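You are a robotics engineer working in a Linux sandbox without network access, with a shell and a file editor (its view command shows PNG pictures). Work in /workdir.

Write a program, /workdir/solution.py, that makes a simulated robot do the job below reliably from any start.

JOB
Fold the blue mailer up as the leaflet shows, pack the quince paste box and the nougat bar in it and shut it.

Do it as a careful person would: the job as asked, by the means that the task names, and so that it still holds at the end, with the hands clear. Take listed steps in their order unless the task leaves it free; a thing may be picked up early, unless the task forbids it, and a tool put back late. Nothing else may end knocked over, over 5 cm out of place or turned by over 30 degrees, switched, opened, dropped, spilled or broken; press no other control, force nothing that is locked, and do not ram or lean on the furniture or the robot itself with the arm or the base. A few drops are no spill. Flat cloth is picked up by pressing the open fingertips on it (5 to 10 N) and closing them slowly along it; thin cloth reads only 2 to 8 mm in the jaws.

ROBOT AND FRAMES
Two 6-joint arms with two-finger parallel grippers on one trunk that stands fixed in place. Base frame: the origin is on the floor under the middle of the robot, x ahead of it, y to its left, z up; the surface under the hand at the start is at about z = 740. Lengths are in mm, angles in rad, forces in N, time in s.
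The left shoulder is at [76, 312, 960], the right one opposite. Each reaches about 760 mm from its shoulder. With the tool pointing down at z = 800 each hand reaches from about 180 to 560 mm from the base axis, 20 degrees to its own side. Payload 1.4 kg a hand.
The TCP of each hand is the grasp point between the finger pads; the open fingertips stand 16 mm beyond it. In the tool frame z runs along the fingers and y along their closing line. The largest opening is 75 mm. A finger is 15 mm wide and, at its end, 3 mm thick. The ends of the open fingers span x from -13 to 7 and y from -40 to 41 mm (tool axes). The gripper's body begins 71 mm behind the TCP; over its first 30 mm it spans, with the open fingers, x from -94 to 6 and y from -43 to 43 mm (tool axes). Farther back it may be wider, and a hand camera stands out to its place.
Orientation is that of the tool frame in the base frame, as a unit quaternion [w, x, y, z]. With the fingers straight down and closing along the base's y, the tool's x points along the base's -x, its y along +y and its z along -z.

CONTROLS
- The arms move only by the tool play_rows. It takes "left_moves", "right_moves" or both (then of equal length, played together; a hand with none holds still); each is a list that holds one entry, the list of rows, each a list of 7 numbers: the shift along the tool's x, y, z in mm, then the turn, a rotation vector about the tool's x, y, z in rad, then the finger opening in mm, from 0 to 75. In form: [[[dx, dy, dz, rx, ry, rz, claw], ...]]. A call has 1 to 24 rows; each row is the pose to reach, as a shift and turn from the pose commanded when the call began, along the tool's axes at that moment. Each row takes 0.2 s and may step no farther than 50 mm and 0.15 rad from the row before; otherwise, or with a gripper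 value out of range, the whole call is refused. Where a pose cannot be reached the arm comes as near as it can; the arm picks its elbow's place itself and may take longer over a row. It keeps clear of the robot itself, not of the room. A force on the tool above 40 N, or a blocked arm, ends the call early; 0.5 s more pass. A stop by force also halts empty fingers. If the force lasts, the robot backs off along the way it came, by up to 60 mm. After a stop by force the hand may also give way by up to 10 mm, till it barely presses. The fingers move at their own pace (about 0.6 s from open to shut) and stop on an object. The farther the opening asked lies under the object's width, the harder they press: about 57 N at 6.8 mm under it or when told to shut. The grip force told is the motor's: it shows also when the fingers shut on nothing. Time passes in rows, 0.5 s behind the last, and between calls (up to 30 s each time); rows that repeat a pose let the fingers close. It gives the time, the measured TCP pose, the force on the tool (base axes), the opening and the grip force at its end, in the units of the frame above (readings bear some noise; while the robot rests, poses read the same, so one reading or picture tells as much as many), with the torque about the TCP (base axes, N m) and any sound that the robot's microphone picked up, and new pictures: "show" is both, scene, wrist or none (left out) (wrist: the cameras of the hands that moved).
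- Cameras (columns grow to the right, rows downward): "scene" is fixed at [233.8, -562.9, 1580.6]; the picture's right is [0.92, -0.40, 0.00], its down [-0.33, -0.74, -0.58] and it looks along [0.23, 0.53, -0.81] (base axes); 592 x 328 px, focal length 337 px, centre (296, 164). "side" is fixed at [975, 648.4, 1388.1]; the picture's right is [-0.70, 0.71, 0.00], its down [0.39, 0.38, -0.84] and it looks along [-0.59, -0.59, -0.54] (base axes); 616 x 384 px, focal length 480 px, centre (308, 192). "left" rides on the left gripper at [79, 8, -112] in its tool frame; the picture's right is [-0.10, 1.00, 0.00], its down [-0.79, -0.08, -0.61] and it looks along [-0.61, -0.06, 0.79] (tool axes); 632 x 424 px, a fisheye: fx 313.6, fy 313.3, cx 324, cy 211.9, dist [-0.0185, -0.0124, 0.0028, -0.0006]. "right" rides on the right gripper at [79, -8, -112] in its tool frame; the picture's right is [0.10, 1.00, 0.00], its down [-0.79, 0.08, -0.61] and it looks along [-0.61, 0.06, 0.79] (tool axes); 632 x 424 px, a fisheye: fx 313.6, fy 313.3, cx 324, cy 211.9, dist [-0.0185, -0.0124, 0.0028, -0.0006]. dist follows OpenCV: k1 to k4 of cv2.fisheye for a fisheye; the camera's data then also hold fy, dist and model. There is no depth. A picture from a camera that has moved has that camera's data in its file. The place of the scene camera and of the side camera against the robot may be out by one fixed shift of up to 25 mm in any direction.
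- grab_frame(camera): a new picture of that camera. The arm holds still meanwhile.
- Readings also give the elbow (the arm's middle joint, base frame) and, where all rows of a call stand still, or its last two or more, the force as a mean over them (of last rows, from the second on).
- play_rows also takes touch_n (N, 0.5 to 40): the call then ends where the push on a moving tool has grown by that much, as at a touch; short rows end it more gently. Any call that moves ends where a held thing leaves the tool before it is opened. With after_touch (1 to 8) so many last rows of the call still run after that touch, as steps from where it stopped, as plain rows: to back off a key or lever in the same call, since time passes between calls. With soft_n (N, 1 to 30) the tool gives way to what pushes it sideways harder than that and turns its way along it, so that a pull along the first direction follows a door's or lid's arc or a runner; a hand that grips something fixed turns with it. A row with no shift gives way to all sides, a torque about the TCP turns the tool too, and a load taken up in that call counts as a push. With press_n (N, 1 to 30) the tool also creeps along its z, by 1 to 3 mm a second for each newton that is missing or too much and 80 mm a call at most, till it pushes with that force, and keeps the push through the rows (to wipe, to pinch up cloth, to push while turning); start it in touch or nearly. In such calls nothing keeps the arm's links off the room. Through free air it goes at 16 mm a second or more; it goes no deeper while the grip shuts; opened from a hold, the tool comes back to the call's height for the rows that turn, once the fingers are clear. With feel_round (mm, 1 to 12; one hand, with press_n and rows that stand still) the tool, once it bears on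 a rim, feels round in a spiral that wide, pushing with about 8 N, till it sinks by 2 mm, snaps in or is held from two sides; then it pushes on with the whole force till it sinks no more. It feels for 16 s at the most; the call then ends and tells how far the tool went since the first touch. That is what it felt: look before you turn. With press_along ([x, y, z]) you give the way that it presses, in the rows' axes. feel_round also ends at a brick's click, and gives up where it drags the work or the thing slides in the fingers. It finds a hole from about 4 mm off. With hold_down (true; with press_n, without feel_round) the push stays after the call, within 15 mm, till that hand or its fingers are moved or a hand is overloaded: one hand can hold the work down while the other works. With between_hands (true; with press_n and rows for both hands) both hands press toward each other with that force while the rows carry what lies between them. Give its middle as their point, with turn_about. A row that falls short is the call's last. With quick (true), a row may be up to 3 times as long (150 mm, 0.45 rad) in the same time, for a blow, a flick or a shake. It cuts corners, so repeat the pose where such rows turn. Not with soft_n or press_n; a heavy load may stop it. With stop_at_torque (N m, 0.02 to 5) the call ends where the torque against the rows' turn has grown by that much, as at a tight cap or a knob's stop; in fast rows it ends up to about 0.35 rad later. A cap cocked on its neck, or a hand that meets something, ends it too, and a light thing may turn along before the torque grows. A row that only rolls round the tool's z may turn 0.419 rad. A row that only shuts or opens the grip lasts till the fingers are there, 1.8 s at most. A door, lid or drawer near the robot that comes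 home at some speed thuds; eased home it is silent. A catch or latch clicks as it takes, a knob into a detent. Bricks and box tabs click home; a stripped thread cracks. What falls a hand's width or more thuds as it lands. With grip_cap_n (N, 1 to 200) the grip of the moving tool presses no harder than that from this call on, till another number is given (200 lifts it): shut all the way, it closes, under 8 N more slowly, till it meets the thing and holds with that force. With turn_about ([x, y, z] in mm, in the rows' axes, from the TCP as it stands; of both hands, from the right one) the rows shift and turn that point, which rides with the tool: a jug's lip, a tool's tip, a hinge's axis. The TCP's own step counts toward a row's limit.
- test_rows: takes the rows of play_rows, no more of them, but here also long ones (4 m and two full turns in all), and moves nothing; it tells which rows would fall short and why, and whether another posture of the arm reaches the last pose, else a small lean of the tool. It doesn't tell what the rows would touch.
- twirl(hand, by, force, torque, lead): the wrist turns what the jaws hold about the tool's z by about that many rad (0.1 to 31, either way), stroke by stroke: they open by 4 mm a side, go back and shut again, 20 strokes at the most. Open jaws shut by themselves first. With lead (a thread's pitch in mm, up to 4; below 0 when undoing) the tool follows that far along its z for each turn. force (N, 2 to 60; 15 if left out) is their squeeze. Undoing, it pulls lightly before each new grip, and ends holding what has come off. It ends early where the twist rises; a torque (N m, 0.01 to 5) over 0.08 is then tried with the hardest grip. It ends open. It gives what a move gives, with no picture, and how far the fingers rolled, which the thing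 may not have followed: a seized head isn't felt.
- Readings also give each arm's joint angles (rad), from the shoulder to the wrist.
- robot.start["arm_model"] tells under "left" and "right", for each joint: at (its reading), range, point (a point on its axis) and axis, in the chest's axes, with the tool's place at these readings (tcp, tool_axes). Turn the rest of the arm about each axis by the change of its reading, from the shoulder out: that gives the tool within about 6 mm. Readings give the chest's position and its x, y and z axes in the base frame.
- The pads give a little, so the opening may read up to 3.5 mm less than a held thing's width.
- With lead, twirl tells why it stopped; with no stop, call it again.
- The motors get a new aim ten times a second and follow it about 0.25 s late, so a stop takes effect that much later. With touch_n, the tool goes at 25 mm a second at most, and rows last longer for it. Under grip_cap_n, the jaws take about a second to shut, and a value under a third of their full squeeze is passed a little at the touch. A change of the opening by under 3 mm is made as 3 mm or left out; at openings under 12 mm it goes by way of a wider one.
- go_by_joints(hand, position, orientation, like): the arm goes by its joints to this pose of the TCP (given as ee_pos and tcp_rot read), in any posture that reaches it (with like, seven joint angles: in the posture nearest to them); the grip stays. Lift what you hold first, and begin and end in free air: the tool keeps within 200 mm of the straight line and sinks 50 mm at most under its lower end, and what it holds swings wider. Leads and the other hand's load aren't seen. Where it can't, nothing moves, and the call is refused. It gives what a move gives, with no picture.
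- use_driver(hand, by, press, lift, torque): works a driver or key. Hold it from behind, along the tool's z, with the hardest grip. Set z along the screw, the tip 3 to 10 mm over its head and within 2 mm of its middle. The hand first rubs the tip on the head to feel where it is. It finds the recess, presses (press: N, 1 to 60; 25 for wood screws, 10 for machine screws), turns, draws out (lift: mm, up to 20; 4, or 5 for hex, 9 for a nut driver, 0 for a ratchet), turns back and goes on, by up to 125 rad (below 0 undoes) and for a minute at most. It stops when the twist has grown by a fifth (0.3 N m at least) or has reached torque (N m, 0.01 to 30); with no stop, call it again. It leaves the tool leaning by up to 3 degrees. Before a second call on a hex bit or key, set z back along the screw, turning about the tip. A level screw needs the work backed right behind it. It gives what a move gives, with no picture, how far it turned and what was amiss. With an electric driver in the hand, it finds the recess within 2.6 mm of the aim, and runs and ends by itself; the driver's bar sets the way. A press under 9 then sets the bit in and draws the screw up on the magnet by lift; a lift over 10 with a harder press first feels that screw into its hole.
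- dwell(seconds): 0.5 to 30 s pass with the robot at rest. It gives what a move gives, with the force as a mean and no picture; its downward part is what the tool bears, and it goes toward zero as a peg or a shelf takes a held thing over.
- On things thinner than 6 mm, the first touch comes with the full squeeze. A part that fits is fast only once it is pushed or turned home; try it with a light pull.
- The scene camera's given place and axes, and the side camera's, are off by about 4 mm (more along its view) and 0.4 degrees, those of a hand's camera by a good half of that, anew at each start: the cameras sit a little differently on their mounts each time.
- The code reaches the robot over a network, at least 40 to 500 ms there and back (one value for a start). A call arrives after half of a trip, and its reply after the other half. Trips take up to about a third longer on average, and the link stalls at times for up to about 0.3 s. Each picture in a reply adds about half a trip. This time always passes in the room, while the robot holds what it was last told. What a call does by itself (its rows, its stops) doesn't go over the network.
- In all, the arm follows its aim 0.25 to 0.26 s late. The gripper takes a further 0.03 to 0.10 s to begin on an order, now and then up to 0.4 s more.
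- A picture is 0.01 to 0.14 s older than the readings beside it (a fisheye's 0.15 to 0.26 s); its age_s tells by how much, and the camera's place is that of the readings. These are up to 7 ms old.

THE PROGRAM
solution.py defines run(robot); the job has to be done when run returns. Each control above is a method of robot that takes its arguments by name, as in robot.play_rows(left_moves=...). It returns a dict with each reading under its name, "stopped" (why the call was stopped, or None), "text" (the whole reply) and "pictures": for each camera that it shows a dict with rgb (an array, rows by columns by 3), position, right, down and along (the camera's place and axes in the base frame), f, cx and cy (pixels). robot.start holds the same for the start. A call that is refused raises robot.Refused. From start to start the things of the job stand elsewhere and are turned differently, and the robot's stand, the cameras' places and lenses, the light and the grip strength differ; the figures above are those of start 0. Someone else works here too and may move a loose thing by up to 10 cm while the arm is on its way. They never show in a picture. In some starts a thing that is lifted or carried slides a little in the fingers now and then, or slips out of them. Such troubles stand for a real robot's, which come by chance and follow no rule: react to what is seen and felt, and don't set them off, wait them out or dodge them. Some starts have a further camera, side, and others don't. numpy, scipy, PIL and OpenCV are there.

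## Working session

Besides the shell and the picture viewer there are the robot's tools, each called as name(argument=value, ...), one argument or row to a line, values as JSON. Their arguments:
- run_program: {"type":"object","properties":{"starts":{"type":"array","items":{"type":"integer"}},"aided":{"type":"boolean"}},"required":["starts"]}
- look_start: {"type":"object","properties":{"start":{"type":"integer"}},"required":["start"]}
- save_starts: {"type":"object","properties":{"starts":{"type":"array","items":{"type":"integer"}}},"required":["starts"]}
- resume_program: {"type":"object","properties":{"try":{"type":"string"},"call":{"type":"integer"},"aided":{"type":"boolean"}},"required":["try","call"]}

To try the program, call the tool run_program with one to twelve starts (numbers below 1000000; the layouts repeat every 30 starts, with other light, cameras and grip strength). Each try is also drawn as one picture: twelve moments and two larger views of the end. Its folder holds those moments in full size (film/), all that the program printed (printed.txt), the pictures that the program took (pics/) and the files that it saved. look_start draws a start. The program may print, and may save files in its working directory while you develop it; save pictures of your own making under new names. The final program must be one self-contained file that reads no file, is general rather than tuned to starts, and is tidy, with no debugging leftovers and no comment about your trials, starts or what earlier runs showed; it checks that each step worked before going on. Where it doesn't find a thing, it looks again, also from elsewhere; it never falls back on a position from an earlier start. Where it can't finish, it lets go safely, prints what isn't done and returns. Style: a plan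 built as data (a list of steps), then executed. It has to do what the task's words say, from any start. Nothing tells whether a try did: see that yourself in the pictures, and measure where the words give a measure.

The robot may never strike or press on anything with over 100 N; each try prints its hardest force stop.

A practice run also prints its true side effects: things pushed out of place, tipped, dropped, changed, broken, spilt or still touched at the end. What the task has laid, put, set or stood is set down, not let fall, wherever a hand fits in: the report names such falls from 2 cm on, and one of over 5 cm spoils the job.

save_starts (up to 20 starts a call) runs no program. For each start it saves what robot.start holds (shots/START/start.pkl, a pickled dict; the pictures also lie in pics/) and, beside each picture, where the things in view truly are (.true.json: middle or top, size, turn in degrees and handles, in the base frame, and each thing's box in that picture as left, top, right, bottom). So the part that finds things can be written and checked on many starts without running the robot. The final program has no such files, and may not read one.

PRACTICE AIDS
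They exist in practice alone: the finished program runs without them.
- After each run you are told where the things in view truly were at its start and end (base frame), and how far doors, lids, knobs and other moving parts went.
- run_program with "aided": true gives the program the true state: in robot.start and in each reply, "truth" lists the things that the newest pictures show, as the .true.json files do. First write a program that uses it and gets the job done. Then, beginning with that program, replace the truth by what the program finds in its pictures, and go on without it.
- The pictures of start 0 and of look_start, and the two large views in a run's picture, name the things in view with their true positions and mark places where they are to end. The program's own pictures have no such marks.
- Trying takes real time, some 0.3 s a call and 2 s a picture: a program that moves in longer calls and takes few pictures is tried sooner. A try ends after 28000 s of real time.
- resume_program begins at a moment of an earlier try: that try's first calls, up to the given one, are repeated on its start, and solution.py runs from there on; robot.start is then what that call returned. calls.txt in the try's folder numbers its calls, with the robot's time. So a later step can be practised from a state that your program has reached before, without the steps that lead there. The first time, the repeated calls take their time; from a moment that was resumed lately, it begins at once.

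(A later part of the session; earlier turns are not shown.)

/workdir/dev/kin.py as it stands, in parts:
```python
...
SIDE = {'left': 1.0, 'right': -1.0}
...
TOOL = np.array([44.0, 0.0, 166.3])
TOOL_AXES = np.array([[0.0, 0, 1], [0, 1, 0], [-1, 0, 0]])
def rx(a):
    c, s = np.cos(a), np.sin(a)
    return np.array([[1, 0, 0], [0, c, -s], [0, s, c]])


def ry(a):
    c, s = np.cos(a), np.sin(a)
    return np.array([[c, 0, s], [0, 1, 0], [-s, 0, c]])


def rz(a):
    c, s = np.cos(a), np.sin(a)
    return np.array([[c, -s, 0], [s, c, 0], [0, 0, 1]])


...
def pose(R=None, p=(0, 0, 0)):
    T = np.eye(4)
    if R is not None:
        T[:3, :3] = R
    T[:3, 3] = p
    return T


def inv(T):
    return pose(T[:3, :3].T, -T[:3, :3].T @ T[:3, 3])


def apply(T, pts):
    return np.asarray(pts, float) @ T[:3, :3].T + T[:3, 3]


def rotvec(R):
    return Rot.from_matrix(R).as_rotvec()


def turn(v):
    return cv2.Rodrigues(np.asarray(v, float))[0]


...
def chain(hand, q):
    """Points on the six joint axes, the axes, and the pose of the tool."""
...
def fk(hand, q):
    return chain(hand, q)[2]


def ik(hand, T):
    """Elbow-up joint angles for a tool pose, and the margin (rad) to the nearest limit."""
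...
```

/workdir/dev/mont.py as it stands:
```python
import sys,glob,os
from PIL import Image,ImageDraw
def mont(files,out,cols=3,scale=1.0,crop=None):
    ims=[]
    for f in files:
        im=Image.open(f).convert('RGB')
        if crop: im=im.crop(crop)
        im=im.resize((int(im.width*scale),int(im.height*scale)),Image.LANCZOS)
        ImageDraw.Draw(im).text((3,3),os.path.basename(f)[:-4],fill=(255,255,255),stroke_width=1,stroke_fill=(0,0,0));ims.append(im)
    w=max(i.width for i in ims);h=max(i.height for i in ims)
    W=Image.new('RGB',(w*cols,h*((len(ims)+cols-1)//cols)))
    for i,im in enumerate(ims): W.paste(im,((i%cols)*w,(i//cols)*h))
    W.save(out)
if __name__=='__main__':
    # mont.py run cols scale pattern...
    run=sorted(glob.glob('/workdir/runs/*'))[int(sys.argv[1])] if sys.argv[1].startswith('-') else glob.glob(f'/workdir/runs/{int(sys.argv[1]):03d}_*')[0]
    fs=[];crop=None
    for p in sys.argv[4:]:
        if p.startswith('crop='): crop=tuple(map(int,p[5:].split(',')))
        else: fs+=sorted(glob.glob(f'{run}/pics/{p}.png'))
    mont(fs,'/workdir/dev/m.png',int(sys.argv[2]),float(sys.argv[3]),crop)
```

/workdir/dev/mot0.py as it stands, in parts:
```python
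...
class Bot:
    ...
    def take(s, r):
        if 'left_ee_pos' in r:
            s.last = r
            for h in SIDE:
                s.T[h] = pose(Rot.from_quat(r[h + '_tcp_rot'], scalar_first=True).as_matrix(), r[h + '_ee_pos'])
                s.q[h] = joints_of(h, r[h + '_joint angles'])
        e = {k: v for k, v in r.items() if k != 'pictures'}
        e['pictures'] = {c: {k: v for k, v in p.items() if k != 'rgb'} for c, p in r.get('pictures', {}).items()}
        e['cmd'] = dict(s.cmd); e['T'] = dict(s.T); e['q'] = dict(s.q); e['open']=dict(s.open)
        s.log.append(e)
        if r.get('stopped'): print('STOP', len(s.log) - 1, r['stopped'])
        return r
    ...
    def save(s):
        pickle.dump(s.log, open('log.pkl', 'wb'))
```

```bash
cd /workdir && ls runs/004_start13 runs/004_start13/pics | tr '\n' ' '; head -5 runs/004_start13/printed.txt
```

```text
runs/004_start13: calls.txt film film.png log.pkl pics printed.txt solution.py  runs/004_start13/pics: 000_left.json 000_left.png 000_right.json 000_right.png 000_scene.json 000_scene.png 000_side.json 000_side.png 003_scene.json 003_scene.png 004_side.json 004_side.png 005_left.json 005_left.png 006_left.json 006_left.png 008_left.json 008_left.png 009_left.json 009_left.png 011_left.json 011_left.png 012_left.json 012_left.png 016_left.json 016_left.png 017_left.json 017_left.png 019_left.json 019_left.png 020_left.json 020_left.png 022_left.json 022_left.png 023_left.json 023_left.png 025_left.json 025_left.png 026_left.json 026_left.png 028_left.json 028_left.png 029_left.json 029_left.png 032_left.json 032_left.png 035_left.json 035_left.png 036_left.json 036_left.png 037_left.json 037_left.png 039_left.json 039_left.png 041_left.json 041_left.png 044_right.json 044_right.png 045_right.json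 045_right.png 047_right.json 047_right.png 048_right.json 048_right.png 050_right.json 050_right.png 051_right.json 051_right.png 053_right.json 053_right.png 056_right.json 056_right.png 057_right.json 057_right.png 058_right.json 058_right.png 060_right.json 060_right.png 061_right.json 061_right.png 062_right.json 062_right.png 064_right.json 064_right.png 067_right.json 067_right.png 068_right.json 068_right.png 069_right.json 069_right.png 070_right.json 070_right.png 072_right.json 072_right.png 073_right.json 073_right.png 074_right.json 074_right.png 076_right.json 076_right.png left 5 [-0.38  0.56  1.84  0.28  1.78 -0.17] [-0.01 -0.98  0.78  1.05 -0.58  0.52] [-5.66  4.47  1.78]
left 6 [-0.48  0.89  1.16  1.13  1.89 -0.17] [ 0.16 -1.23  0.73 -0.47 -0.7   0.43] [1.67 2.02 5.12]
left 7 [-0.65  0.26  1.89  0.69  1.85  1.03] [ 0.26  1.19 -0.72  0.74 -0.45 -0.73] [ 0.82  2.9  -4.29]
left 8 [-0.6   0.37  1.71  0.61  1.94  0.07] [-0.23 -1.06  0.96  0.75 -0.56  0.64] [-5.6   4.38  0.84]
left 9 [-0.82  0.52  1.68  0.68  1.43 -0.26] [ 0.14 -1.2   1.21 -1.04  0.45  0.46] [-0.28  0.35  2.94]
```

```bash
cd /workdir && python3 dev/mont.py 4 3 0.8 '04[4-8]_right' '05[0-7]_right'
```

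```text
(no output)
```

View /workdir/dev/m.png

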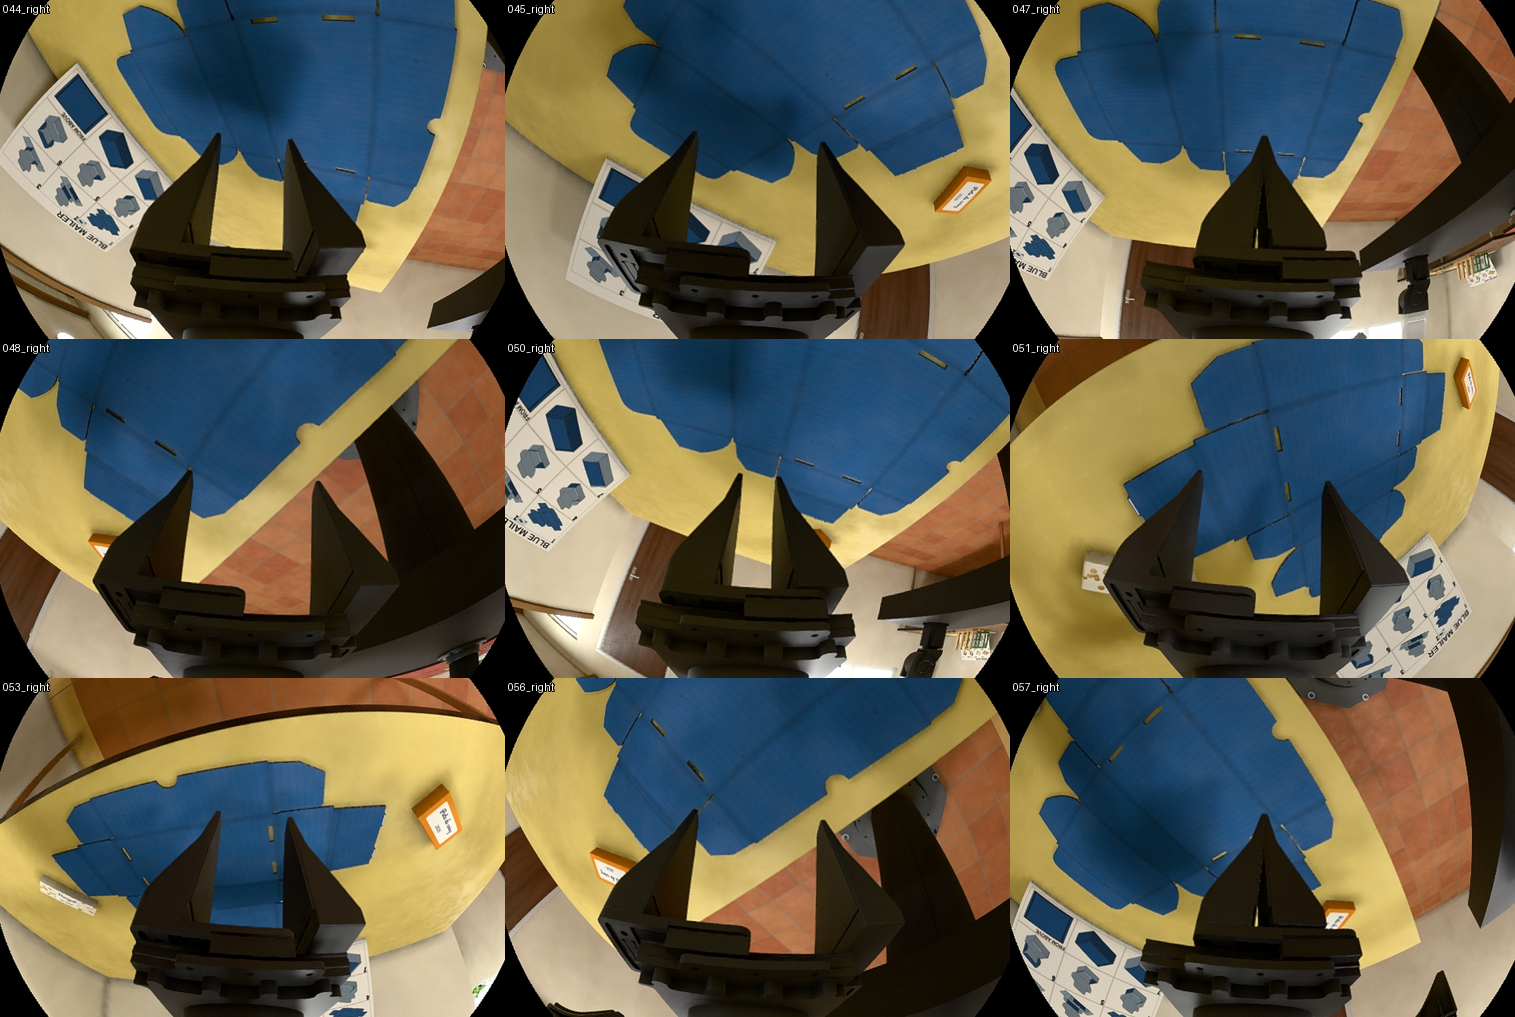

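```bash
cd /workdir && cat > dev/cam.py <<'E'


class View:
    """A picture with its lens and the pose of its camera."""

    def __init__(self, pic, T=None):
        self.rgb = np.asarray(pic['rgb'], np.uint8)
        self.given = pose(Rot.from_matrix(np.array([pic['right'], pic['down'], pic['along']]).T).as_matrix(), pic['position'])
        self.T = self.given if T is None else T
        self.f = np.array([pic['f'], pic.get('fy', pic['f'])], float)
        self.c = np.array([pic['cx'], pic['cy']], float) - PIXEL_OFFSET
        self.dist = np.array(pic['dist'], float) if pic.get('model') == 'fisheye' else None

    def bent(self, a):
        k, a2 = self.dist, a * a
        return a * (1 + a2 * (k[0] + a2 * (k[1] + a2 * (k[2] + a2 * k[3]))))

    def project(self, pts, T=None):
        p = apply(inv(self.T if T is None else T), pts)
        if self.dist is None:
            return p[..., :2] / np.maximum(p[..., 2:], 1e-3) * self.f + self.c
        r = np.maximum(np.linalg.norm(p[..., :2], axis=-1, keepdims=True), 1e-9)
        return p[..., :2] / r * self.bent(np.minimum(np.arctan2(r, p[..., 2:]), 1.6)) * self.f + self.c

    def rays(self, uv):
        d = (np.asarray(uv, float) - self.c) / self.f
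        r = np.maximum(np.linalg.norm(d, axis=-1, keepdims=True), 1e-9)
        if self.dist is None:
            a = np.arctan(r)
        else:
            grid = np.linspace(0, 1.6, 400)
            a = np.interp(r, self.bent(grid), grid)
        return np.concatenate([d / r * np.sin(a), np.cos(a)], -1) @ self.T[:3, :3].T

    def on_level(self, uv, z):
        d = self.rays(uv)
        return self.T[:3, 3] + d * ((z - self.T[2, 3]) / np.minimum(d[..., 2:], -1e-6))
E
cat > dev/common.py <<'E'
import sys,glob,json,pickle,os
from PIL import Image
PIXEL_OFFSET=0.5
for f in ('kin','cam'): exec(open(f'/workdir/dev/{f}.py').read())
np.set_printoptions(precision=2,suppress=True,linewidth=170)
TP=json.load(open('/workdir/dev/true_pose.json'))
def truepose(s): x,y,a=TP[s%30];return pose(rz(a),[x,y,740.0])
def rundir(n): return sorted(glob.glob('/workdir/runs/*'))[n] if n<0 else glob.glob(f'/workdir/runs/{n:03d}_*')[0]
def load(n):
    d=rundir(n);log=pickle.load(open(d+'/log.pkl','rb'))
    fs={c:sorted(glob.glob(f'{d}/pics/*_{c}.png')) for c in('left','right','scene','side')}
    for e in log:
        for c,p in e['pictures'].items():
            if 'jpg' in p: p['rgb']=cv2.imdecode(p['jpg'],1)
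            else: p['rgb']=np.array(Image.open(fs[c].pop(0)).convert('RGB'))
    return log
def rect(v,M,z=3,x0=-250,x1=250,y0=-140,y1=310,k=2):
    X,Y=np.meshgrid(np.arange(x0*k,x1*k)/k,np.arange(y1*k,y0*k,-1)/k)
    uv=v.project(apply(M,np.stack([X,Y,X*0+z],-1))).astype(np.float32)
    return cv2.remap(v.rgb,uv[...,0],uv[...,1],cv2.INTER_CUBIC)
def tile(ims,cols,out='/workdir/dev/m.png',scale=1):
    h=max(i.shape[0] for i in ims);w=max(i.shape[1] for i in ims)
    W=np.zeros((h*((len(ims)+cols-1)//cols),w*cols,3),np.uint8)
    for i,im in enumerate(ims): W[i//cols*h:i//cols*h+im.shape[0],i%cols*w:i%cols*w+im.shape[1]]=im
    if scale!=1: W=cv2.resize(W,None,fx=scale,fy=scale,interpolation=cv2.INTER_AREA if scale<1 else cv2.INTER_CUBIC)
    Image.fromarray(W).save(out)
E
cd dev; python3 - <<'E'
from common import *
L=load(4);M=truepose(13)
ims=[]
for i,e in enumerate(L):
    for c,p in e['pictures'].items():
        if i>2:
            im=rect(View(p),M,k=.4);cv2.putText(im,str(i),(2,12),0,.5,(255,255,255));ims.append(im)
tile(ims,8)
E
```

```text
(no output)
```

View /workdir/dev/m.png

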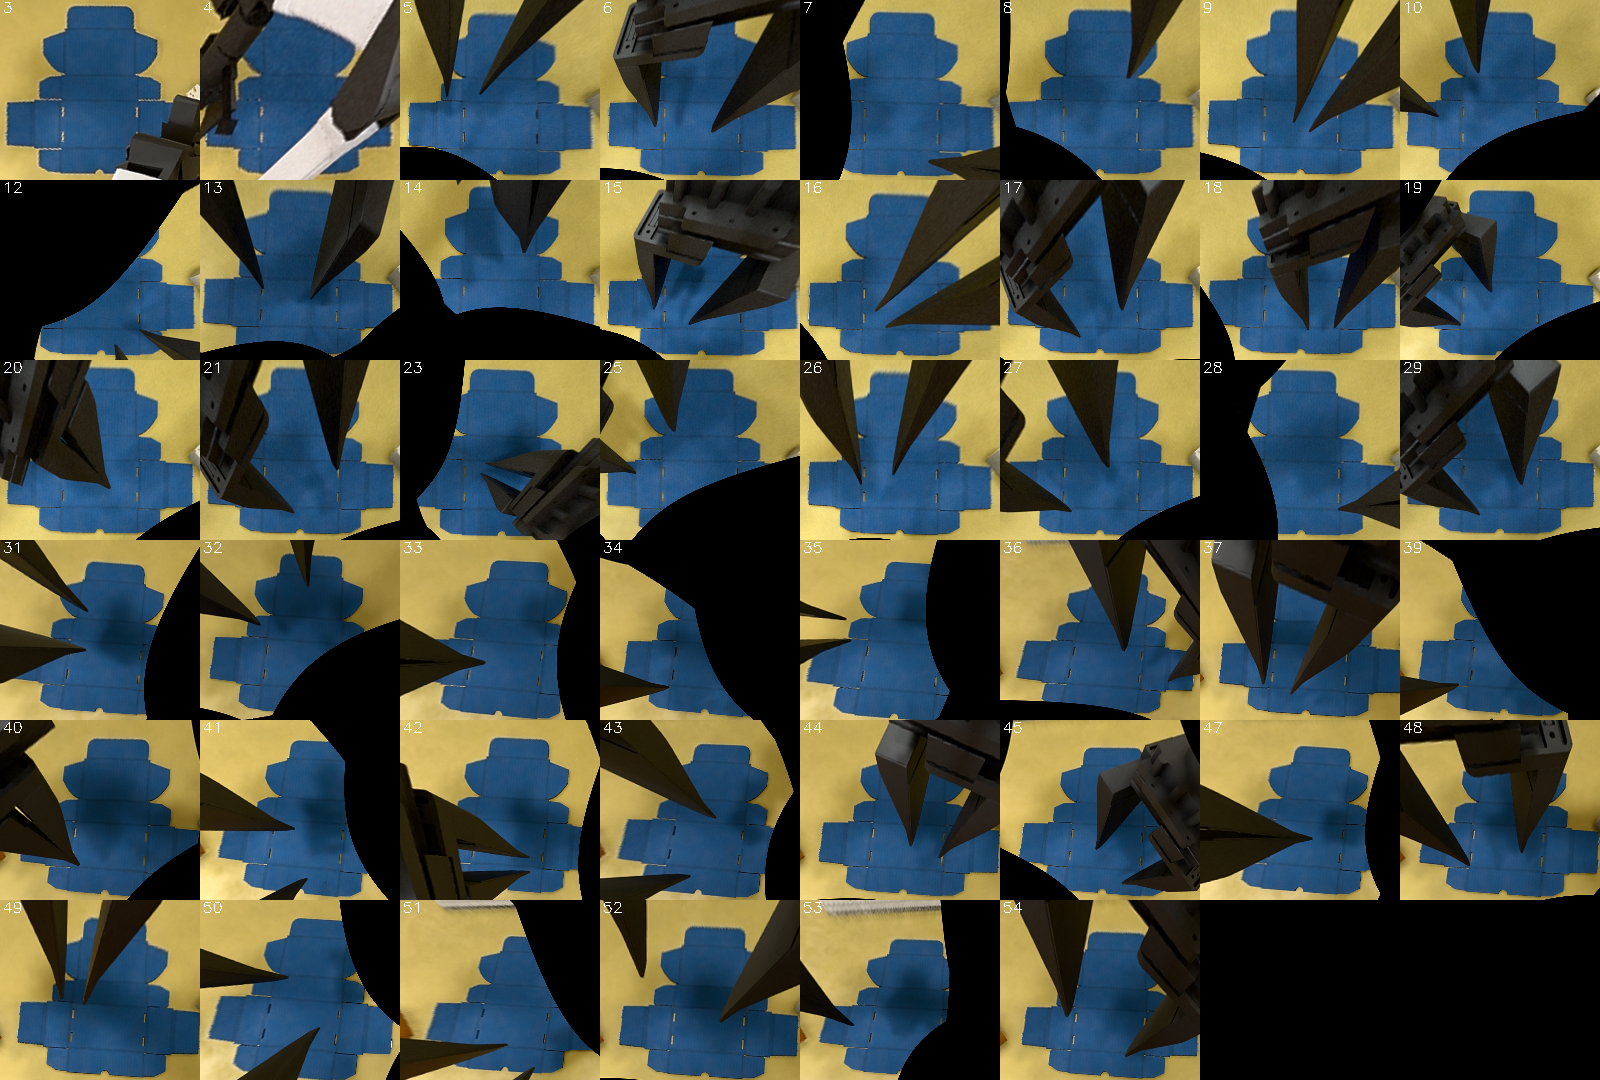

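```bash
cd /workdir/dev; cat > fit0.py <<'E'
from common import *
HALF=[(0,-111),(7,-114),(10,-121.5),(95,-121.5),(128,-121.5),(147.5,-108),(147.5,-61),(147.5,-59),(168,-59),(168,-56),(230,-56),(230,56),(168,56),(168,59),(147.5,59),(147.5,108),(128,121.5),(87,121.5),(110,133),(128,155),(138,180),(138,205),(100,232),(87,236),(78,236),(78,278),(73,289),(62,293),(0,293)]
def outline(half,step=4):
    P=np.array(list(half)+[(-x,y) for x,y in half[-2:0:-1]],float);pts=[];nn=[]
    for a,b in zip(P,np.roll(P,-1,0)):
        l=np.linalg.norm(b-a)
        if l<5: continue
        d=(b-a)/l;n=int(max(1,(l-4)//step))
        for s in np.linspace(2,l-2,2*n+1)[1::2]: pts.append(a+d*s);nn.append([d[1],-d[0]])
    return np.array(pts),np.array(nn)
def blueness(rgb):
    f=rgb.astype(np.float32);return (f[...,2]-f[...,0])/(f.sum(-1)+30)
def samp(im,uv): 
    uv=uv.astype(np.float32);return cv2.remap(im,uv[...,0],uv[...,1],cv2.INTER_LINEAR)
def edges(v,M,pts,nn,reach):
    P=apply(M,np.c_[pts,np.full(len(pts),3.0)]);N=np.c_[nn,np.zeros(len(nn))]@M[:3,:3].T
    facing=((v.T[:3,3]-P)*N).sum(1)>0;P[facing,2]-=ZF
    uv=v.project(P);t=v.project(P+np.cross([0,0,1],N))-uv;n=np.c_[t[:,1],-t[:,0]];n/=np.linalg.norm(n,axis=1,keepdims=True)
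    n*=np.sign((n*(v.project(P+N)-uv)).sum(1))[:,None]
    s=np.arange(-reach-3,reach+3.01,.5);G=uv[:,None]+s[None,:,None]*n[:,None]
    C=samp(v.rgb.astype(np.float32),G);B=(C[...,2]-C[...,0])/(C.sum(-1)+30);R=C[...,0]
    ok=(B[:,:-12]>.15)&(B[:,12:]<-.1)&(R[:,12:]>80);g=(R[:,7:-5]-R[:,5:-7])*ok
    k=np.argmax(g*np.exp(-(s[6:-6]/reach)**2/2),1);i=np.arange(len(k));good=g[i,k]>10
    # half-level crossing
    W=np.stack([R[i,k+j] for j in range(13)],1);lo=W[:,0];hi=W[:,-1]
    off=s[k+6]+3.25-np.clip((W-lo[:,None])/np.maximum(hi-lo,1)[:,None],0,1).sum(1)*.5
    return P[good],(uv+n*off[:,None])[good],n[good],good,facing
ZF=3
def fitcam(v,M,pts,nn,reaches=(50,40,25,15,8,4,3)):
    for r in reaches:
        P,U,n,_,_=edges(v,M,pts,nn,r);T0=v.T
        f=lambda x:((v.project(P,T0@pose(turn(x[:3]/300),x[3:]))-U)*n).sum(1)
        o=least_squares(lambda x:np.r_[f(x),x*.05],np.zeros(6),loss='cauchy',f_scale=max(.5,r/8));x=o.x;v.T=T0@pose(turn(x[:3]/300),x[3:])
    return len(P),np.median(np.abs(f(x)))
if __name__=='__main__':
    L=load(4);M=truepose(13);pts,nn=outline(HALF);V={}
    acc=[]
    for i,e in enumerate(L):
        for c,p in e['pictures'].items():
            if i>4:
                v=View(p);r=fitcam(v,M,pts,nn);print(i,r[0],round(r[1],2),end=' | ');V[i]=v.T
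                if r[1]<1 and r[0]>100:
                    im=rect(v,M,k=2);acc+=[im[:,500:],im[:,500:0:-1]]
    pickle.dump(V,open('V4.pkl','wb'))
    A=np.array(acc);ok=(A.max(-1)>75)[...,None];im=((A*ok).sum(0,dtype=np.float32)/np.maximum(1,ok.sum(0))).astype(np.uint8)
    im=cv2.resize(im,None,fx=1.5,fy=1.5,interpolation=cv2.INTER_CUBIC)
    for x,y in HALF: cv2.circle(im,(int(x*3),int((310-y)*3)),2,(255,0,0),-1)
    tile([im],1)
E
python3 fit0.py
```

```text
5 266 0.62 | 6 220 0.48 | 7 259 0.42 | 8 259 0.52 | 9 284 0.58 | 10 215 0.77 | 12 166 0.35 | 13 211 0.47 | 14 162 0.8 | 15 172 0.35 | 16 265 0.5 | 17 180 0.39 | 18 211 0.46 | 19 206 0.95 | 20 250 0.51 | 21 227 0.51 | 23 171 0.5 | 25 197 0.68 | 26 278 0.64 | 27 236 0.78 | 28 196 0.31 | 29 194 0.29 | 31 218 0.4 | 32 227 0.76 | 33 234 0.52 | 34 142 0.21 | 35 190 0.37 | 36 244 0.9 | 37 204 0.47 | 39 151 0.32 | 40 244 0.8 | 41 184 0.4 | 42 201 0.53 | 43 251 0.32 | 44 267 0.76 | 45 205 0.29 | 47 219 0.47 | 48 247 0.72 | 49 314 0.86 | 50 271 0.71 | 51 202 0.43 | 52 327 0.61 | 53 197 0.4 | 54 243 0.36 | 
```

View /workdir/dev/m.png

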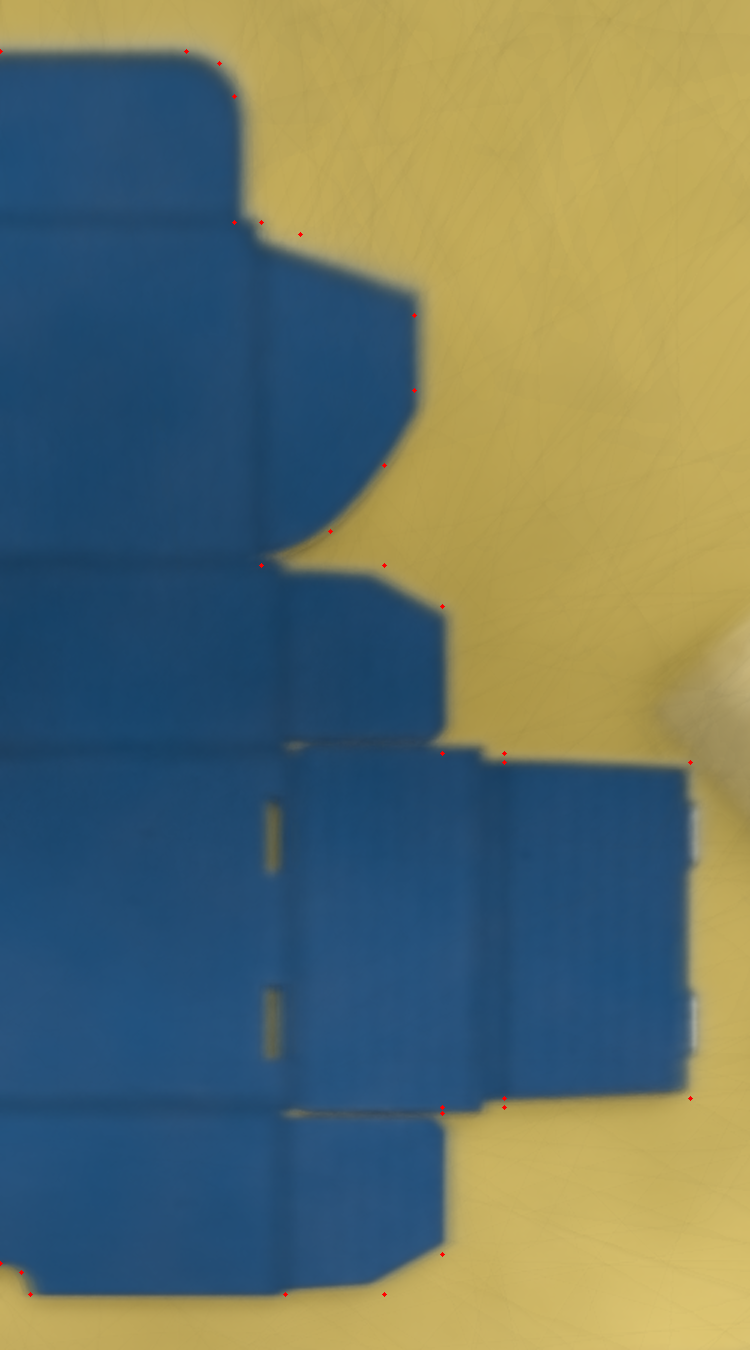

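```bash
cd /workdir/dev; cat > fit1.py <<'E'
from fit0 import *
import fit0
HALF=[(0,-111),(7.4,-114),(10.5,-121.5),(95,-121.5),(95,-120),(124,-118),(147.7,-104.5),(147.7,-66),(146,-62.5),(146,-60.5),(161,-60.5),(161,-56.3),(229.6,-53.7),(229.6,-43),(229.6,-39),(229.6,-35),(229.6,-31),(229.6,-27),(229.6,-23),(229.6,-19)]
HALF+=[(x,-y) for x,y in HALF[:3:-1]]+[(92,121.5),(89,123),(100,127),(110,134.5),(119,144),(128,155),(139.7,174),(139.7,212),(87,229),(87,233),(85,236.4),(80.5,236.4),(80.5,273),(77.8,283),(70.5,290.3),(60.5,293),(0,293)]
if __name__=='__main__':
    L=load(4);M=truepose(13);pts,nn=outline(HALF);V=pickle.load(open('V4.pkl','rb'))
    views={i:View(list(L[i]['pictures'].values())[0],V[i]) for i in V}
    res=[[[],[]] for _ in pts]
    for i,v in views.items():
        r=fitcam(v,M,pts,nn,(6,3,2));print(i,r[0],round(r[1],2),end=' | ');V[i]=v.T
        P,U,n,good,facing=edges(v,M,pts,nn,2)
        d=v.rays(U);X=v.T[:3,3]+d*((P[:,2]-v.T[2,3])/d[:,2])[:,None]
        e=(((X-P)@M[:3,:3])[:,:2]*nn[good]).sum(1)
        for j,x in zip(np.nonzero(good)[0],e): res[j][int(facing[j])].append(x)
    pickle.dump(V,open('V4.pkl','wb'))
    print()
    key=[tuple(np.round([abs(n[0]),n[1],p@n],1)) for p,n in zip(pts,nn)]
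    for k in dict.fromkeys(key):
        idx=[j for j in range(len(pts)) if key[j]==k]
        a=sum((res[j][0] for j in idx),[]);b=sum((res[j][1] for j in idx),[])
        print(pts[idx[0]],nn[idx[0]],len(a),round(np.median(a),2) if a else '-',len(b),round(np.median(b),2) if b else '-')
E
python3 fit1.py
```

```text
5 235 0.25 | 6 189 0.25 | 7 237 0.18 | 8 231 0.2 | 9 257 0.31 | 10 194 0.2 | 12 148 0.18 | 13 170 0.14 | 14 140 0.28 | 15 142 0.16 | 16 249 0.22 | 17 163 0.25 | 18 192 0.28 | 19 184 0.21 | 20 218 0.18 | 21 209 0.24 | 23 168 0.23 | 25 172 0.12 | 26 247 0.28 | 27 214 0.3 | 28 189 0.12 | 29 178 0.28 | 31 211 0.17 | 32 198 0.28 | 33 230 0.23 | 34 126 0.23 | 35 173 0.13 | 36 216 0.26 | 37 174 0.28 | 39 135 0.21 | 40 229 0.17 | 41 164 0.12 | 42 197 0.16 | 43 236 0.19 | 44 225 0.25 | 45 184 0.16 | 47 222 0.22 | 48 224 0.25 | 49 270 0.37 | 50 233 0.2 | 51 180 0.23 | 52 282 0.28 | 53 186 0.14 | 54 211 0.28 | 
[   3.7 -112.5] [-0.38 -0.93] 28 -0.93 42 -0.63
[   8.95 -117.75] [-0.92 -0.38] 26 -0.87 40 -0.47
[  14.51 -121.5 ] [ 0. -1.] 705 0.07 649 0.11
[  99.08 -119.72] [ 0.07 -1.  ] 198 -0.28 189 -0.34
[ 127.76 -115.86] [ 0.49 -0.87] 230 -0.32 74 -0.33
[ 147.7  -100.34] [ 1. -0.] 776 0.72 123 0.59
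[150.75 -60.5 ] [ 0. -1.] 29 -0.06 69 -0.15
[165.02 -56.15] [ 0.04 -1.  ] 159 -0.02 677 -0.25
[229.6  -48.35] [ 1. -0.] 482 -1.29 0 -
[225.58  53.85] [0.04 1.  ] 755 -0.2 23 0.08
[156.25  60.5 ] [0. 1.] 100 -0.16 3 -0.11
[143.94 106.64] [0.49 0.87] 270 -0.11 5 0.39
[119.92 118.28] [0.07 1.  ] 374 -0.23 0 -
[ 94.5 125. ] [ 0.34 -0.94] 1 -1.63 5 -1.6
[103.3  129.47] [ 0.6 -0.8] 18 -0.43 102 -0.84
[112.94 137.6 ] [ 0.73 -0.69] 30 0.46 89 -0.11
[121.88 147.52] [ 0.77 -0.63] 42 0.58 68 0.14
[130.25 158.65] [ 0.85 -0.52] 100 0.58 112 0.11
[139.7  178.12] [ 1. -0.] 333 0.21 80 0.0
[135.76 213.27] [0.31 0.95] 587 -0.11 0 -
[ 80.5  240.44] [ 1. -0.] 263 1.07 104 0.64
[ 79.15 278.  ] [0.97 0.26] 41 0.8 6 0.9
[ 74.15 286.65] [0.71 0.71] 48 0.42 0 -
[ 65.5  291.65] [0.26 0.97] 50 0.15 0 -
[ 56.48 293.  ] [0. 1.] 726 -0.09 0 -
```

```bash
cd /workdir/dev; cat > fit2.py <<'E'
from fit0 import *
HALF=[(0,-110.3),(7.9,-113.6),(11.2,-121.5),(95,-121.5),(95,-119.7),(124,-117.7),(148.2,-104),(148.2,-66),(146,-62.5),(146,-60.4),(161,-60.4),(161,-56.1),(228.6,-53.5),(228.6,-43),(228.6,-39),(228.6,-35),(228.6,-31),(228.6,-27),(228.6,-23),(228.6,-19)]
HALF+=[(x,-y) for x,y in HALF[:3:-1]]+[(92,121.5),(89,124),(100,128.3),(110,134.8),(119,143.6),(128,154.5),(139.8,173.7),(139.8,212),(87,229),(87,233),(85,236.4),(81.3,236.4),(81.3,273),(78.6,283),(71,290.4),(61,293),(0,293)]
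if __name__=='__main__':
    L=load(4);M=truepose(13);pts,nn=outline(HALF);V=pickle.load(open('V4.pkl','rb'))
    for i in V:
        v=View(list(L[i]['pictures'].values())[0],V[i]);r=fitcam(v,M,pts,nn,(3,2,2));V[i]=v.T
    pickle.dump(V,open('V4.pkl','wb'))
E
python3 fit2.py; cat > kerr.py <<'E'
from common import *
L=load(4);V=pickle.load(open('V4.pkl','rb'))
def grav(h,q):
    P,A,T=chain(h,q)
    ms=[(1.5,(P[1]+P[2])/2,1),(1.0,(P[2]+P[3])/2,2),(.45,(P[3]+P[4])/2,3),(.4,apply(T,[-44,0,-140]),4),(.7,apply(T,[-30,0,-90]),5)]
    return np.array([sum(np.cross(c-P[j],[0,0,-9.81e-3*m])@A[j] for m,c,k in ms if k>=j) for j in range(6)])
for h in SIDE:
    I=[i for i in V if h in L[i]['pictures']]
    mount=inv(L[I[0]]['T'][h])@View(L[I[0]]['pictures'][h]).given
    Q=[ik(h,View(L[i]['pictures'][h]).given@inv(mount))[0] for i in I]
    G=[grav(h,q) for q in Q];S=[np.sign(ik(h,L[i]['cmd'][h])[0]-q) for i,q in zip(I,Q)]
    print(h,'mount spread',np.std([(inv(L[i]['T'][h])@View(L[i]['pictures'][h]).given)[:3,3] for i in I],0))
    for name,use in [('none',[]),('off',[0]),('off+mount',[0,1]),('+grav',[0,1,2]),('+back',[0,1,3]),('+grav+back',[0,1,2,3]),('+base',[0,1,2,3,4]),('+scale',[0,1,2,3,5])]:
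        def f(x):
            X=np.zeros((6,6));X[use]=x.reshape(-1,6);out=[]
            for i,q,g,s in zip(I,Q,G,S):
                T=pose(turn(X[4,:3]/200),X[4,3:])@fk(h,q+np.radians(X[0]+X[2]*g+X[3]*s+X[5]*(q-np.mean(Q,0))));Tv=V[i]@inv(mount@pose(turn(X[1,:3]/400),X[1,3:]))
                out.append(np.r_[T[:3,3]-Tv[:3,3],np.degrees(rotvec(T[:3,:3]@Tv[:3,:3].T))*2])
            return np.array(out)
        x=least_squares(lambda x:np.r_[f(x).ravel(),x*.2],np.zeros(6*len(use)),loss='soft_l1').x if use else np.zeros(0)
        print(name,np.sqrt((f(x)**2).mean(0)),np.median(np.abs(f(x)),0))
        if name in('+grav+back','+scale'):print(x.reshape(-1,6))
E
python3 kerr.py
```

```text
left mount spread [0.19 0.17 0.19]
none [1.25 1.62 3.53 0.67 2.18 2.48] [1.12 0.99 3.34 0.51 2.19 2.54]
off [1.17 1.33 1.67 0.42 0.58 0.54] [0.7  1.06 1.33 0.33 0.41 0.5 ]
off+mount [0.97 1.29 1.66 0.43 0.53 0.53] [0.65 0.99 1.44 0.36 0.35 0.46]
+grav [0.88 1.26 1.58 0.43 0.53 0.44] [0.58 0.95 1.49 0.33 0.3  0.41]
+back [0.59 1.29 1.57 0.49 0.59 0.39] [0.34 0.95 1.08 0.44 0.34 0.3 ]
+grav+back [0.5  1.22 1.48 0.49 0.56 0.33] [0.46 1.03 1.09 0.41 0.29 0.29]
[[-0.25 -1.42  0.96 -2.35 -0.61 -1.3 ]
 [ 0.    0.95  0.69 -0.45 -0.45 -0.29]
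 [-0.    0.07  0.21  0.01 -0.1   2.63]
 [-0.13 -0.09 -0.02  0.06 -0.04 -0.  ]]
+base [0.42 0.97 0.57 0.53 0.32 0.23] [0.31 0.63 0.37 0.34 0.21 0.14]
+scale [0.65 0.88 1.43 0.55 0.52 0.39] [0.22 0.71 0.88 0.42 0.38 0.28]
[[-0.25 -5.13  3.79 -2.9  -0.55 -1.29]
 [ 0.33  1.06  0.76 -0.51  0.29 -0.96]
 [-0.    0.44 -0.33  1.01  0.34  1.25]
 [-0.11 -0.11 -0.02  0.03 -0.04  0.03]
 [-0.36 -2.75 -0.43  0.72 -0.01 -0.08]]
right mount spread [0.17 0.23 0.14]
none [4.16 6.42 4.7  2.35 7.69 8.73] [3.52 6.3  3.39 1.62 7.21 8.68]
off [1.89 3.68 2.81 0.68 0.82 0.46] [1.28 2.99 1.29 0.45 0.68 0.28]
off+mount [1.44 2.1  2.24 0.5  0.72 0.48] [0.94 1.2  1.39 0.33 0.59 0.26]
+grav [0.87 2.01 1.66 0.83 0.64 0.46] [0.55 1.25 1.25 0.57 0.51 0.24]
+back [1.13 2.11 2.13 0.65 0.66 0.39] [0.78 1.32 1.46 0.4  0.45 0.3 ]
+grav+back [0.75 2.03 1.67 0.89 0.59 0.38] [0.62 1.34 1.06 0.46 0.39 0.29]
[[ 1.15 -3.42  2.48 -4.73  0.14 -3.38]
 [ 1.19  0.78 -0.82  2.73  2.02 -3.71]
 [-0.    0.14  0.23 -0.44  1.23  0.03]
 [-0.07  0.02 -0.   -0.02 -0.12 -0.02]]
+base [0.47 1.2  0.58 0.48 0.27 0.25] [0.26 0.84 0.2  0.32 0.12 0.2 ]
+scale [0.85 1.6  1.67 0.66 0.57 0.42] [0.62 0.93 0.58 0.35 0.39 0.29]
[[ 1.1  -2.15  5.22 -4.9   0.17 -3.44]
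 [ 1.01  0.52 -1.05  2.88  1.73 -2.94]
 [-0.   -0.01 -0.31  0.61 -0.07  0.39]
 [-0.05  0.07  0.05  0.02 -0.13  0.08]
 [ 0.56 -0.17 -1.43 -0.5   0.04 -0.08]]
```

```bash
cd /workdir/dev; cat > kerr2.py <<'E'
from common import *
exec(open('kerr.py').read().split('for h in SIDE')[0])
def fkx(h,q,dq,base,tilts):
    p0=np.array([60.0,300.0*SIDE[h],900.0])
    E=lambda k:pose(turn(np.radians(tilts[k,:3])),tilts[k,3:])
    q=q+dq
    T=pose(turn(np.radians(base[:3])),p0+base[3:])@pose(rz(q[0]))@pose(None,[20,0,60])@E(0)@pose(ry(q[1]))@pose(None,[0,0,264])@E(1)@pose(ry(q[2]-np.pi/2))@pose(None,[245,0,60])@E(2)@pose(ry(q[3]))@pose(None,[74,0,0])@E(3)@pose(rz(np.pi/2-q[4]))@E(4)@pose(rx(q[5])@TOOL_AXES)@pose(None,TOOL)
    return T
for h in SIDE:
    I=[i for i in V if h in L[i]['pictures']]
    mount=inv(L[I[0]]['T'][h])@View(L[I[0]]['pictures'][h]).given
    Q=[ik(h,View(L[i]['pictures'][h]).given@inv(mount))[0] for i in I]
    G=[grav(h,q) for q in Q];S=[np.sign(ik(h,L[i]['cmd'][h])[0]-q) for i,q in zip(I,Q)]
    for name,use in [('off+mount+base',[0,1,4]),('+grav',[0,1,2,4]),('+back',[0,1,3,4]),('+g+b',[0,1,2,3,4]),('all',[0,1,2,3,4,6,7,8,9,10]),('scale',[0,1,2,3,4,5])]:
        def f(x):
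            X=np.zeros((11,6));X[use]=x.reshape(-1,6);out=[]
            for i,q,g,s in zip(I,Q,G,S):
                T=fkx(h,q,np.radians(X[0]+X[2]*g+X[3]*s+X[5]*(q-np.mean(Q,0))),X[4]*[1,1,1,3,3,3],X[6:]*.3);Tv=V[i]@inv(mount@pose(turn(X[1,:3]/400),X[1,3:]))
                out.append(np.r_[T[:3,3]-Tv[:3,3],np.degrees(rotvec(T[:3,:3]@Tv[:3,:3].T))*2])
            return np.array(out)
        x=least_squares(lambda x:np.r_[f(x).ravel(),x*.1],np.zeros(6*len(use)),loss='soft_l1',f_scale=.5).x
        print(name,np.sqrt((f(x)**2).mean(0)),np.median(np.abs(f(x)),0))
        if name in('+g+b',):print(x.reshape(-1,6))
E
python3 kerr2.py
```

```text
off+mount+base [0.81 1.1  0.7  0.56 0.45 0.43] [0.42 1.02 0.47 0.32 0.27 0.22]
+grav [0.76 0.93 0.61 0.66 0.35 0.39] [0.54 0.9  0.33 0.46 0.31 0.29]
+back [0.47 0.94 0.54 0.66 0.37 0.25] [0.32 0.52 0.44 0.39 0.23 0.16]
+g+b [0.43 0.86 0.48 0.67 0.31 0.23] [0.34 0.5  0.41 0.43 0.16 0.13]
[[-0.01  1.28  0.71 -1.91  0.38 -1.34]
 [ 1.02  0.74  0.31  0.12  0.2  -0.72]
 [-0.    0.05  0.07  0.14  1.16  2.96]
 [-0.14 -0.07 -0.02  0.02 -0.09 -0.04]
 [-0.39 -2.34 -0.01 -0.31 -0.25 -0.76]]
all [0.42 0.7  0.39 0.51 0.3  0.21] [0.23 0.35 0.24 0.24 0.19 0.16]
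scale [0.45 0.73 0.44 0.56 0.26 0.32] [0.41 0.29 0.37 0.33 0.25 0.25]
off+mount+base [0.81 1.45 0.75 0.46 0.3  0.4 ] [0.46 1.02 0.29 0.16 0.26 0.29]
+grav [0.71 1.35 0.6  0.44 0.29 0.37] [0.37 0.89 0.24 0.28 0.13 0.34]
+back [0.62 1.38 0.75 0.47 0.23 0.23] [0.2  0.79 0.34 0.25 0.13 0.17]
+g+b [0.49 1.22 0.58 0.49 0.26 0.23] [0.2  0.84 0.21 0.31 0.1  0.2 ]
[[ 0.01 -0.61  0.44 -3.9  -0.76 -4.24]
 [ 1.56  1.33 -0.29  2.4   0.36 -0.9 ]
 [ 0.    0.08  0.17  0.13  0.99  1.16]
 [-0.1  -0.05 -0.02 -0.09 -0.08 -0.05]
 [-0.3  -1.15  0.01 -3.26  0.35  0.8 ]]
all [0.33 0.92 0.5  0.4  0.22 0.23] [0.25 0.57 0.22 0.26 0.15 0.18]
scale [0.37 1.   0.56 0.45 0.21 0.31] [0.3  0.71 0.22 0.28 0.13 0.25]
```

```bash
cd /workdir/dev
cat > bundle.py <<'E'
from fit2 import *
import fit0
L=load(4);M=truepose(13);pts,nn=outline(HALF,8);V=pickle.load(open('V4.pkl','rb'))
def fkc(h,q,x):
    p0=np.array([60.0,300.0*SIDE[h],900.0]);R=turn(np.radians(x[6:9]))
    return pose(R,p0-R@p0+x[9:12])@fk(h,q+np.radians(x[:6]))
D=[];mount={}
for h in SIDE:
    I=[i for i in V if h in L[i]['pictures']]
    Ms=[inv(L[i]['T'][h])@View(L[i]['pictures'][h]).given for i in I]
    mount[h]=pose(Rot.from_matrix([m[:3,:3] for m in Ms]).mean().as_matrix(),np.mean([m[:3,3] for m in Ms],0));print(mount[h].round(4).tolist())
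    for i in I:
        v=View(L[i]['pictures'][h],V[i]);P,U,n,good,facing=edges(v,M,pts,nn,2)
        q=ik(h,v.given@inv(mount[h]))[0];s=np.sign(ik(h,L[i]['cmd'][h])[0]-q)
        D.append((h,v,q,s,pts[good],nn[good],facing[good],U,n))
def f(x):
    out=[]
    g=x[48:]
    for h,v,q,s,p,N,fa,U,n in D:
        X=x[:24] if h=='left' else x[24:48]
        T=fkc(h,q+np.radians(X[18:24]*s*.1),X)@mount[h]@pose(turn(np.radians(X[12:15])),X[15:18])
        P=apply(M,np.c_[p*(1+g[:2]/200)+N*g[2],3+g[3]*~fa-fa*(3+g[4])])
        uv=v.project(P,T);uv=(uv-v.c)*(1+g[6+(h=='left')]/100)+v.c+g[8:10]
        out.append(((uv-U)*n).sum(1)+g[5])
    return np.concatenate(out)
pr=np.r_[np.tile(np.r_[[3]*6,[1]*3,[5]*3,[.3]*3,[2]*3,[1]*6],2),1,1,1,1,1,1,1,1,1,1]
for fix in (1,0):
    p=pr.copy()
    if fix:p[48:]=1e-3
    o=least_squares(lambda x:np.r_[f(x),x/p],np.zeros(58),loss='soft_l1',f_scale=.5,x_scale=p);x=o.x;r=f(x)
    print(np.median(abs(r)),r.std());print(x[:24].round(2).tolist());print(x[24:48].round(2).tolist());print(x[48:])
E
python3 bundle.py
```

```text
[[-0.0982, -0.7874, -0.6086, 78.91], [0.9952, -0.0776, -0.0602, 7.5441], [0.0002, -0.6116, 0.7912, -112.3591], [0.0, 0.0, 0.0, 1.0]]
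[[0.0968, -0.7873, -0.609, 79.1565], [0.9953, 0.0766, 0.0592, -7.491], [0.0001, -0.6118, 0.791, -111.1047], [0.0, 0.0, 0.0, 1.0]]
0.3765958342342356 0.7093033828766051
[0.13, 1.67, 0.37, -1.83, 0.3, -1.17, 0.02, -1.63, 0.01, -3.4, -0.35, -0.95, 0.06, 0.16, 0.12, -0.36, 0.56, -1.88, -1.42, -0.51, -0.27, -0.25, -0.81, -0.58]
[-0.14, 1.37, -0.05, -3.25, -0.69, -4.49, -0.08, -1.47, -0.02, -12.54, 2.1, -1.25, 0.2, 0.15, 0.01, 2.38, 3.09, -3.87, -1.3, -0.06, -0.23, -0.32, -0.92, 0.01]
[ 0. -0.  0.  0.  0.  0. -0. -0.  0.  0.]
0.3230150538370815 0.5768910831850274
[0.17, 0.66, 0.64, -2.0, 0.41, -1.11, 0.54, -0.84, 0.02, -3.91, 1.18, 1.81, 0.24, 0.2, 0.15, -0.47, -0.66, -0.71, -1.44, -0.64, -0.3, -0.36, -0.55, -0.56]
[-0.17, 0.61, 0.13, -3.45, -0.7, -4.59, -0.4, -0.62, -0.02, -13.08, 1.26, 2.2, 0.3, 0.1, -0.01, 2.7, 1.78, -2.92, -1.22, -0.07, 0.03, -0.35, -0.65, -0.08]
[ 2.67  1.43  0.26 -0.45 -0.23 -0.05 -0.6  -0.49 -0.03 -1.  ]
```

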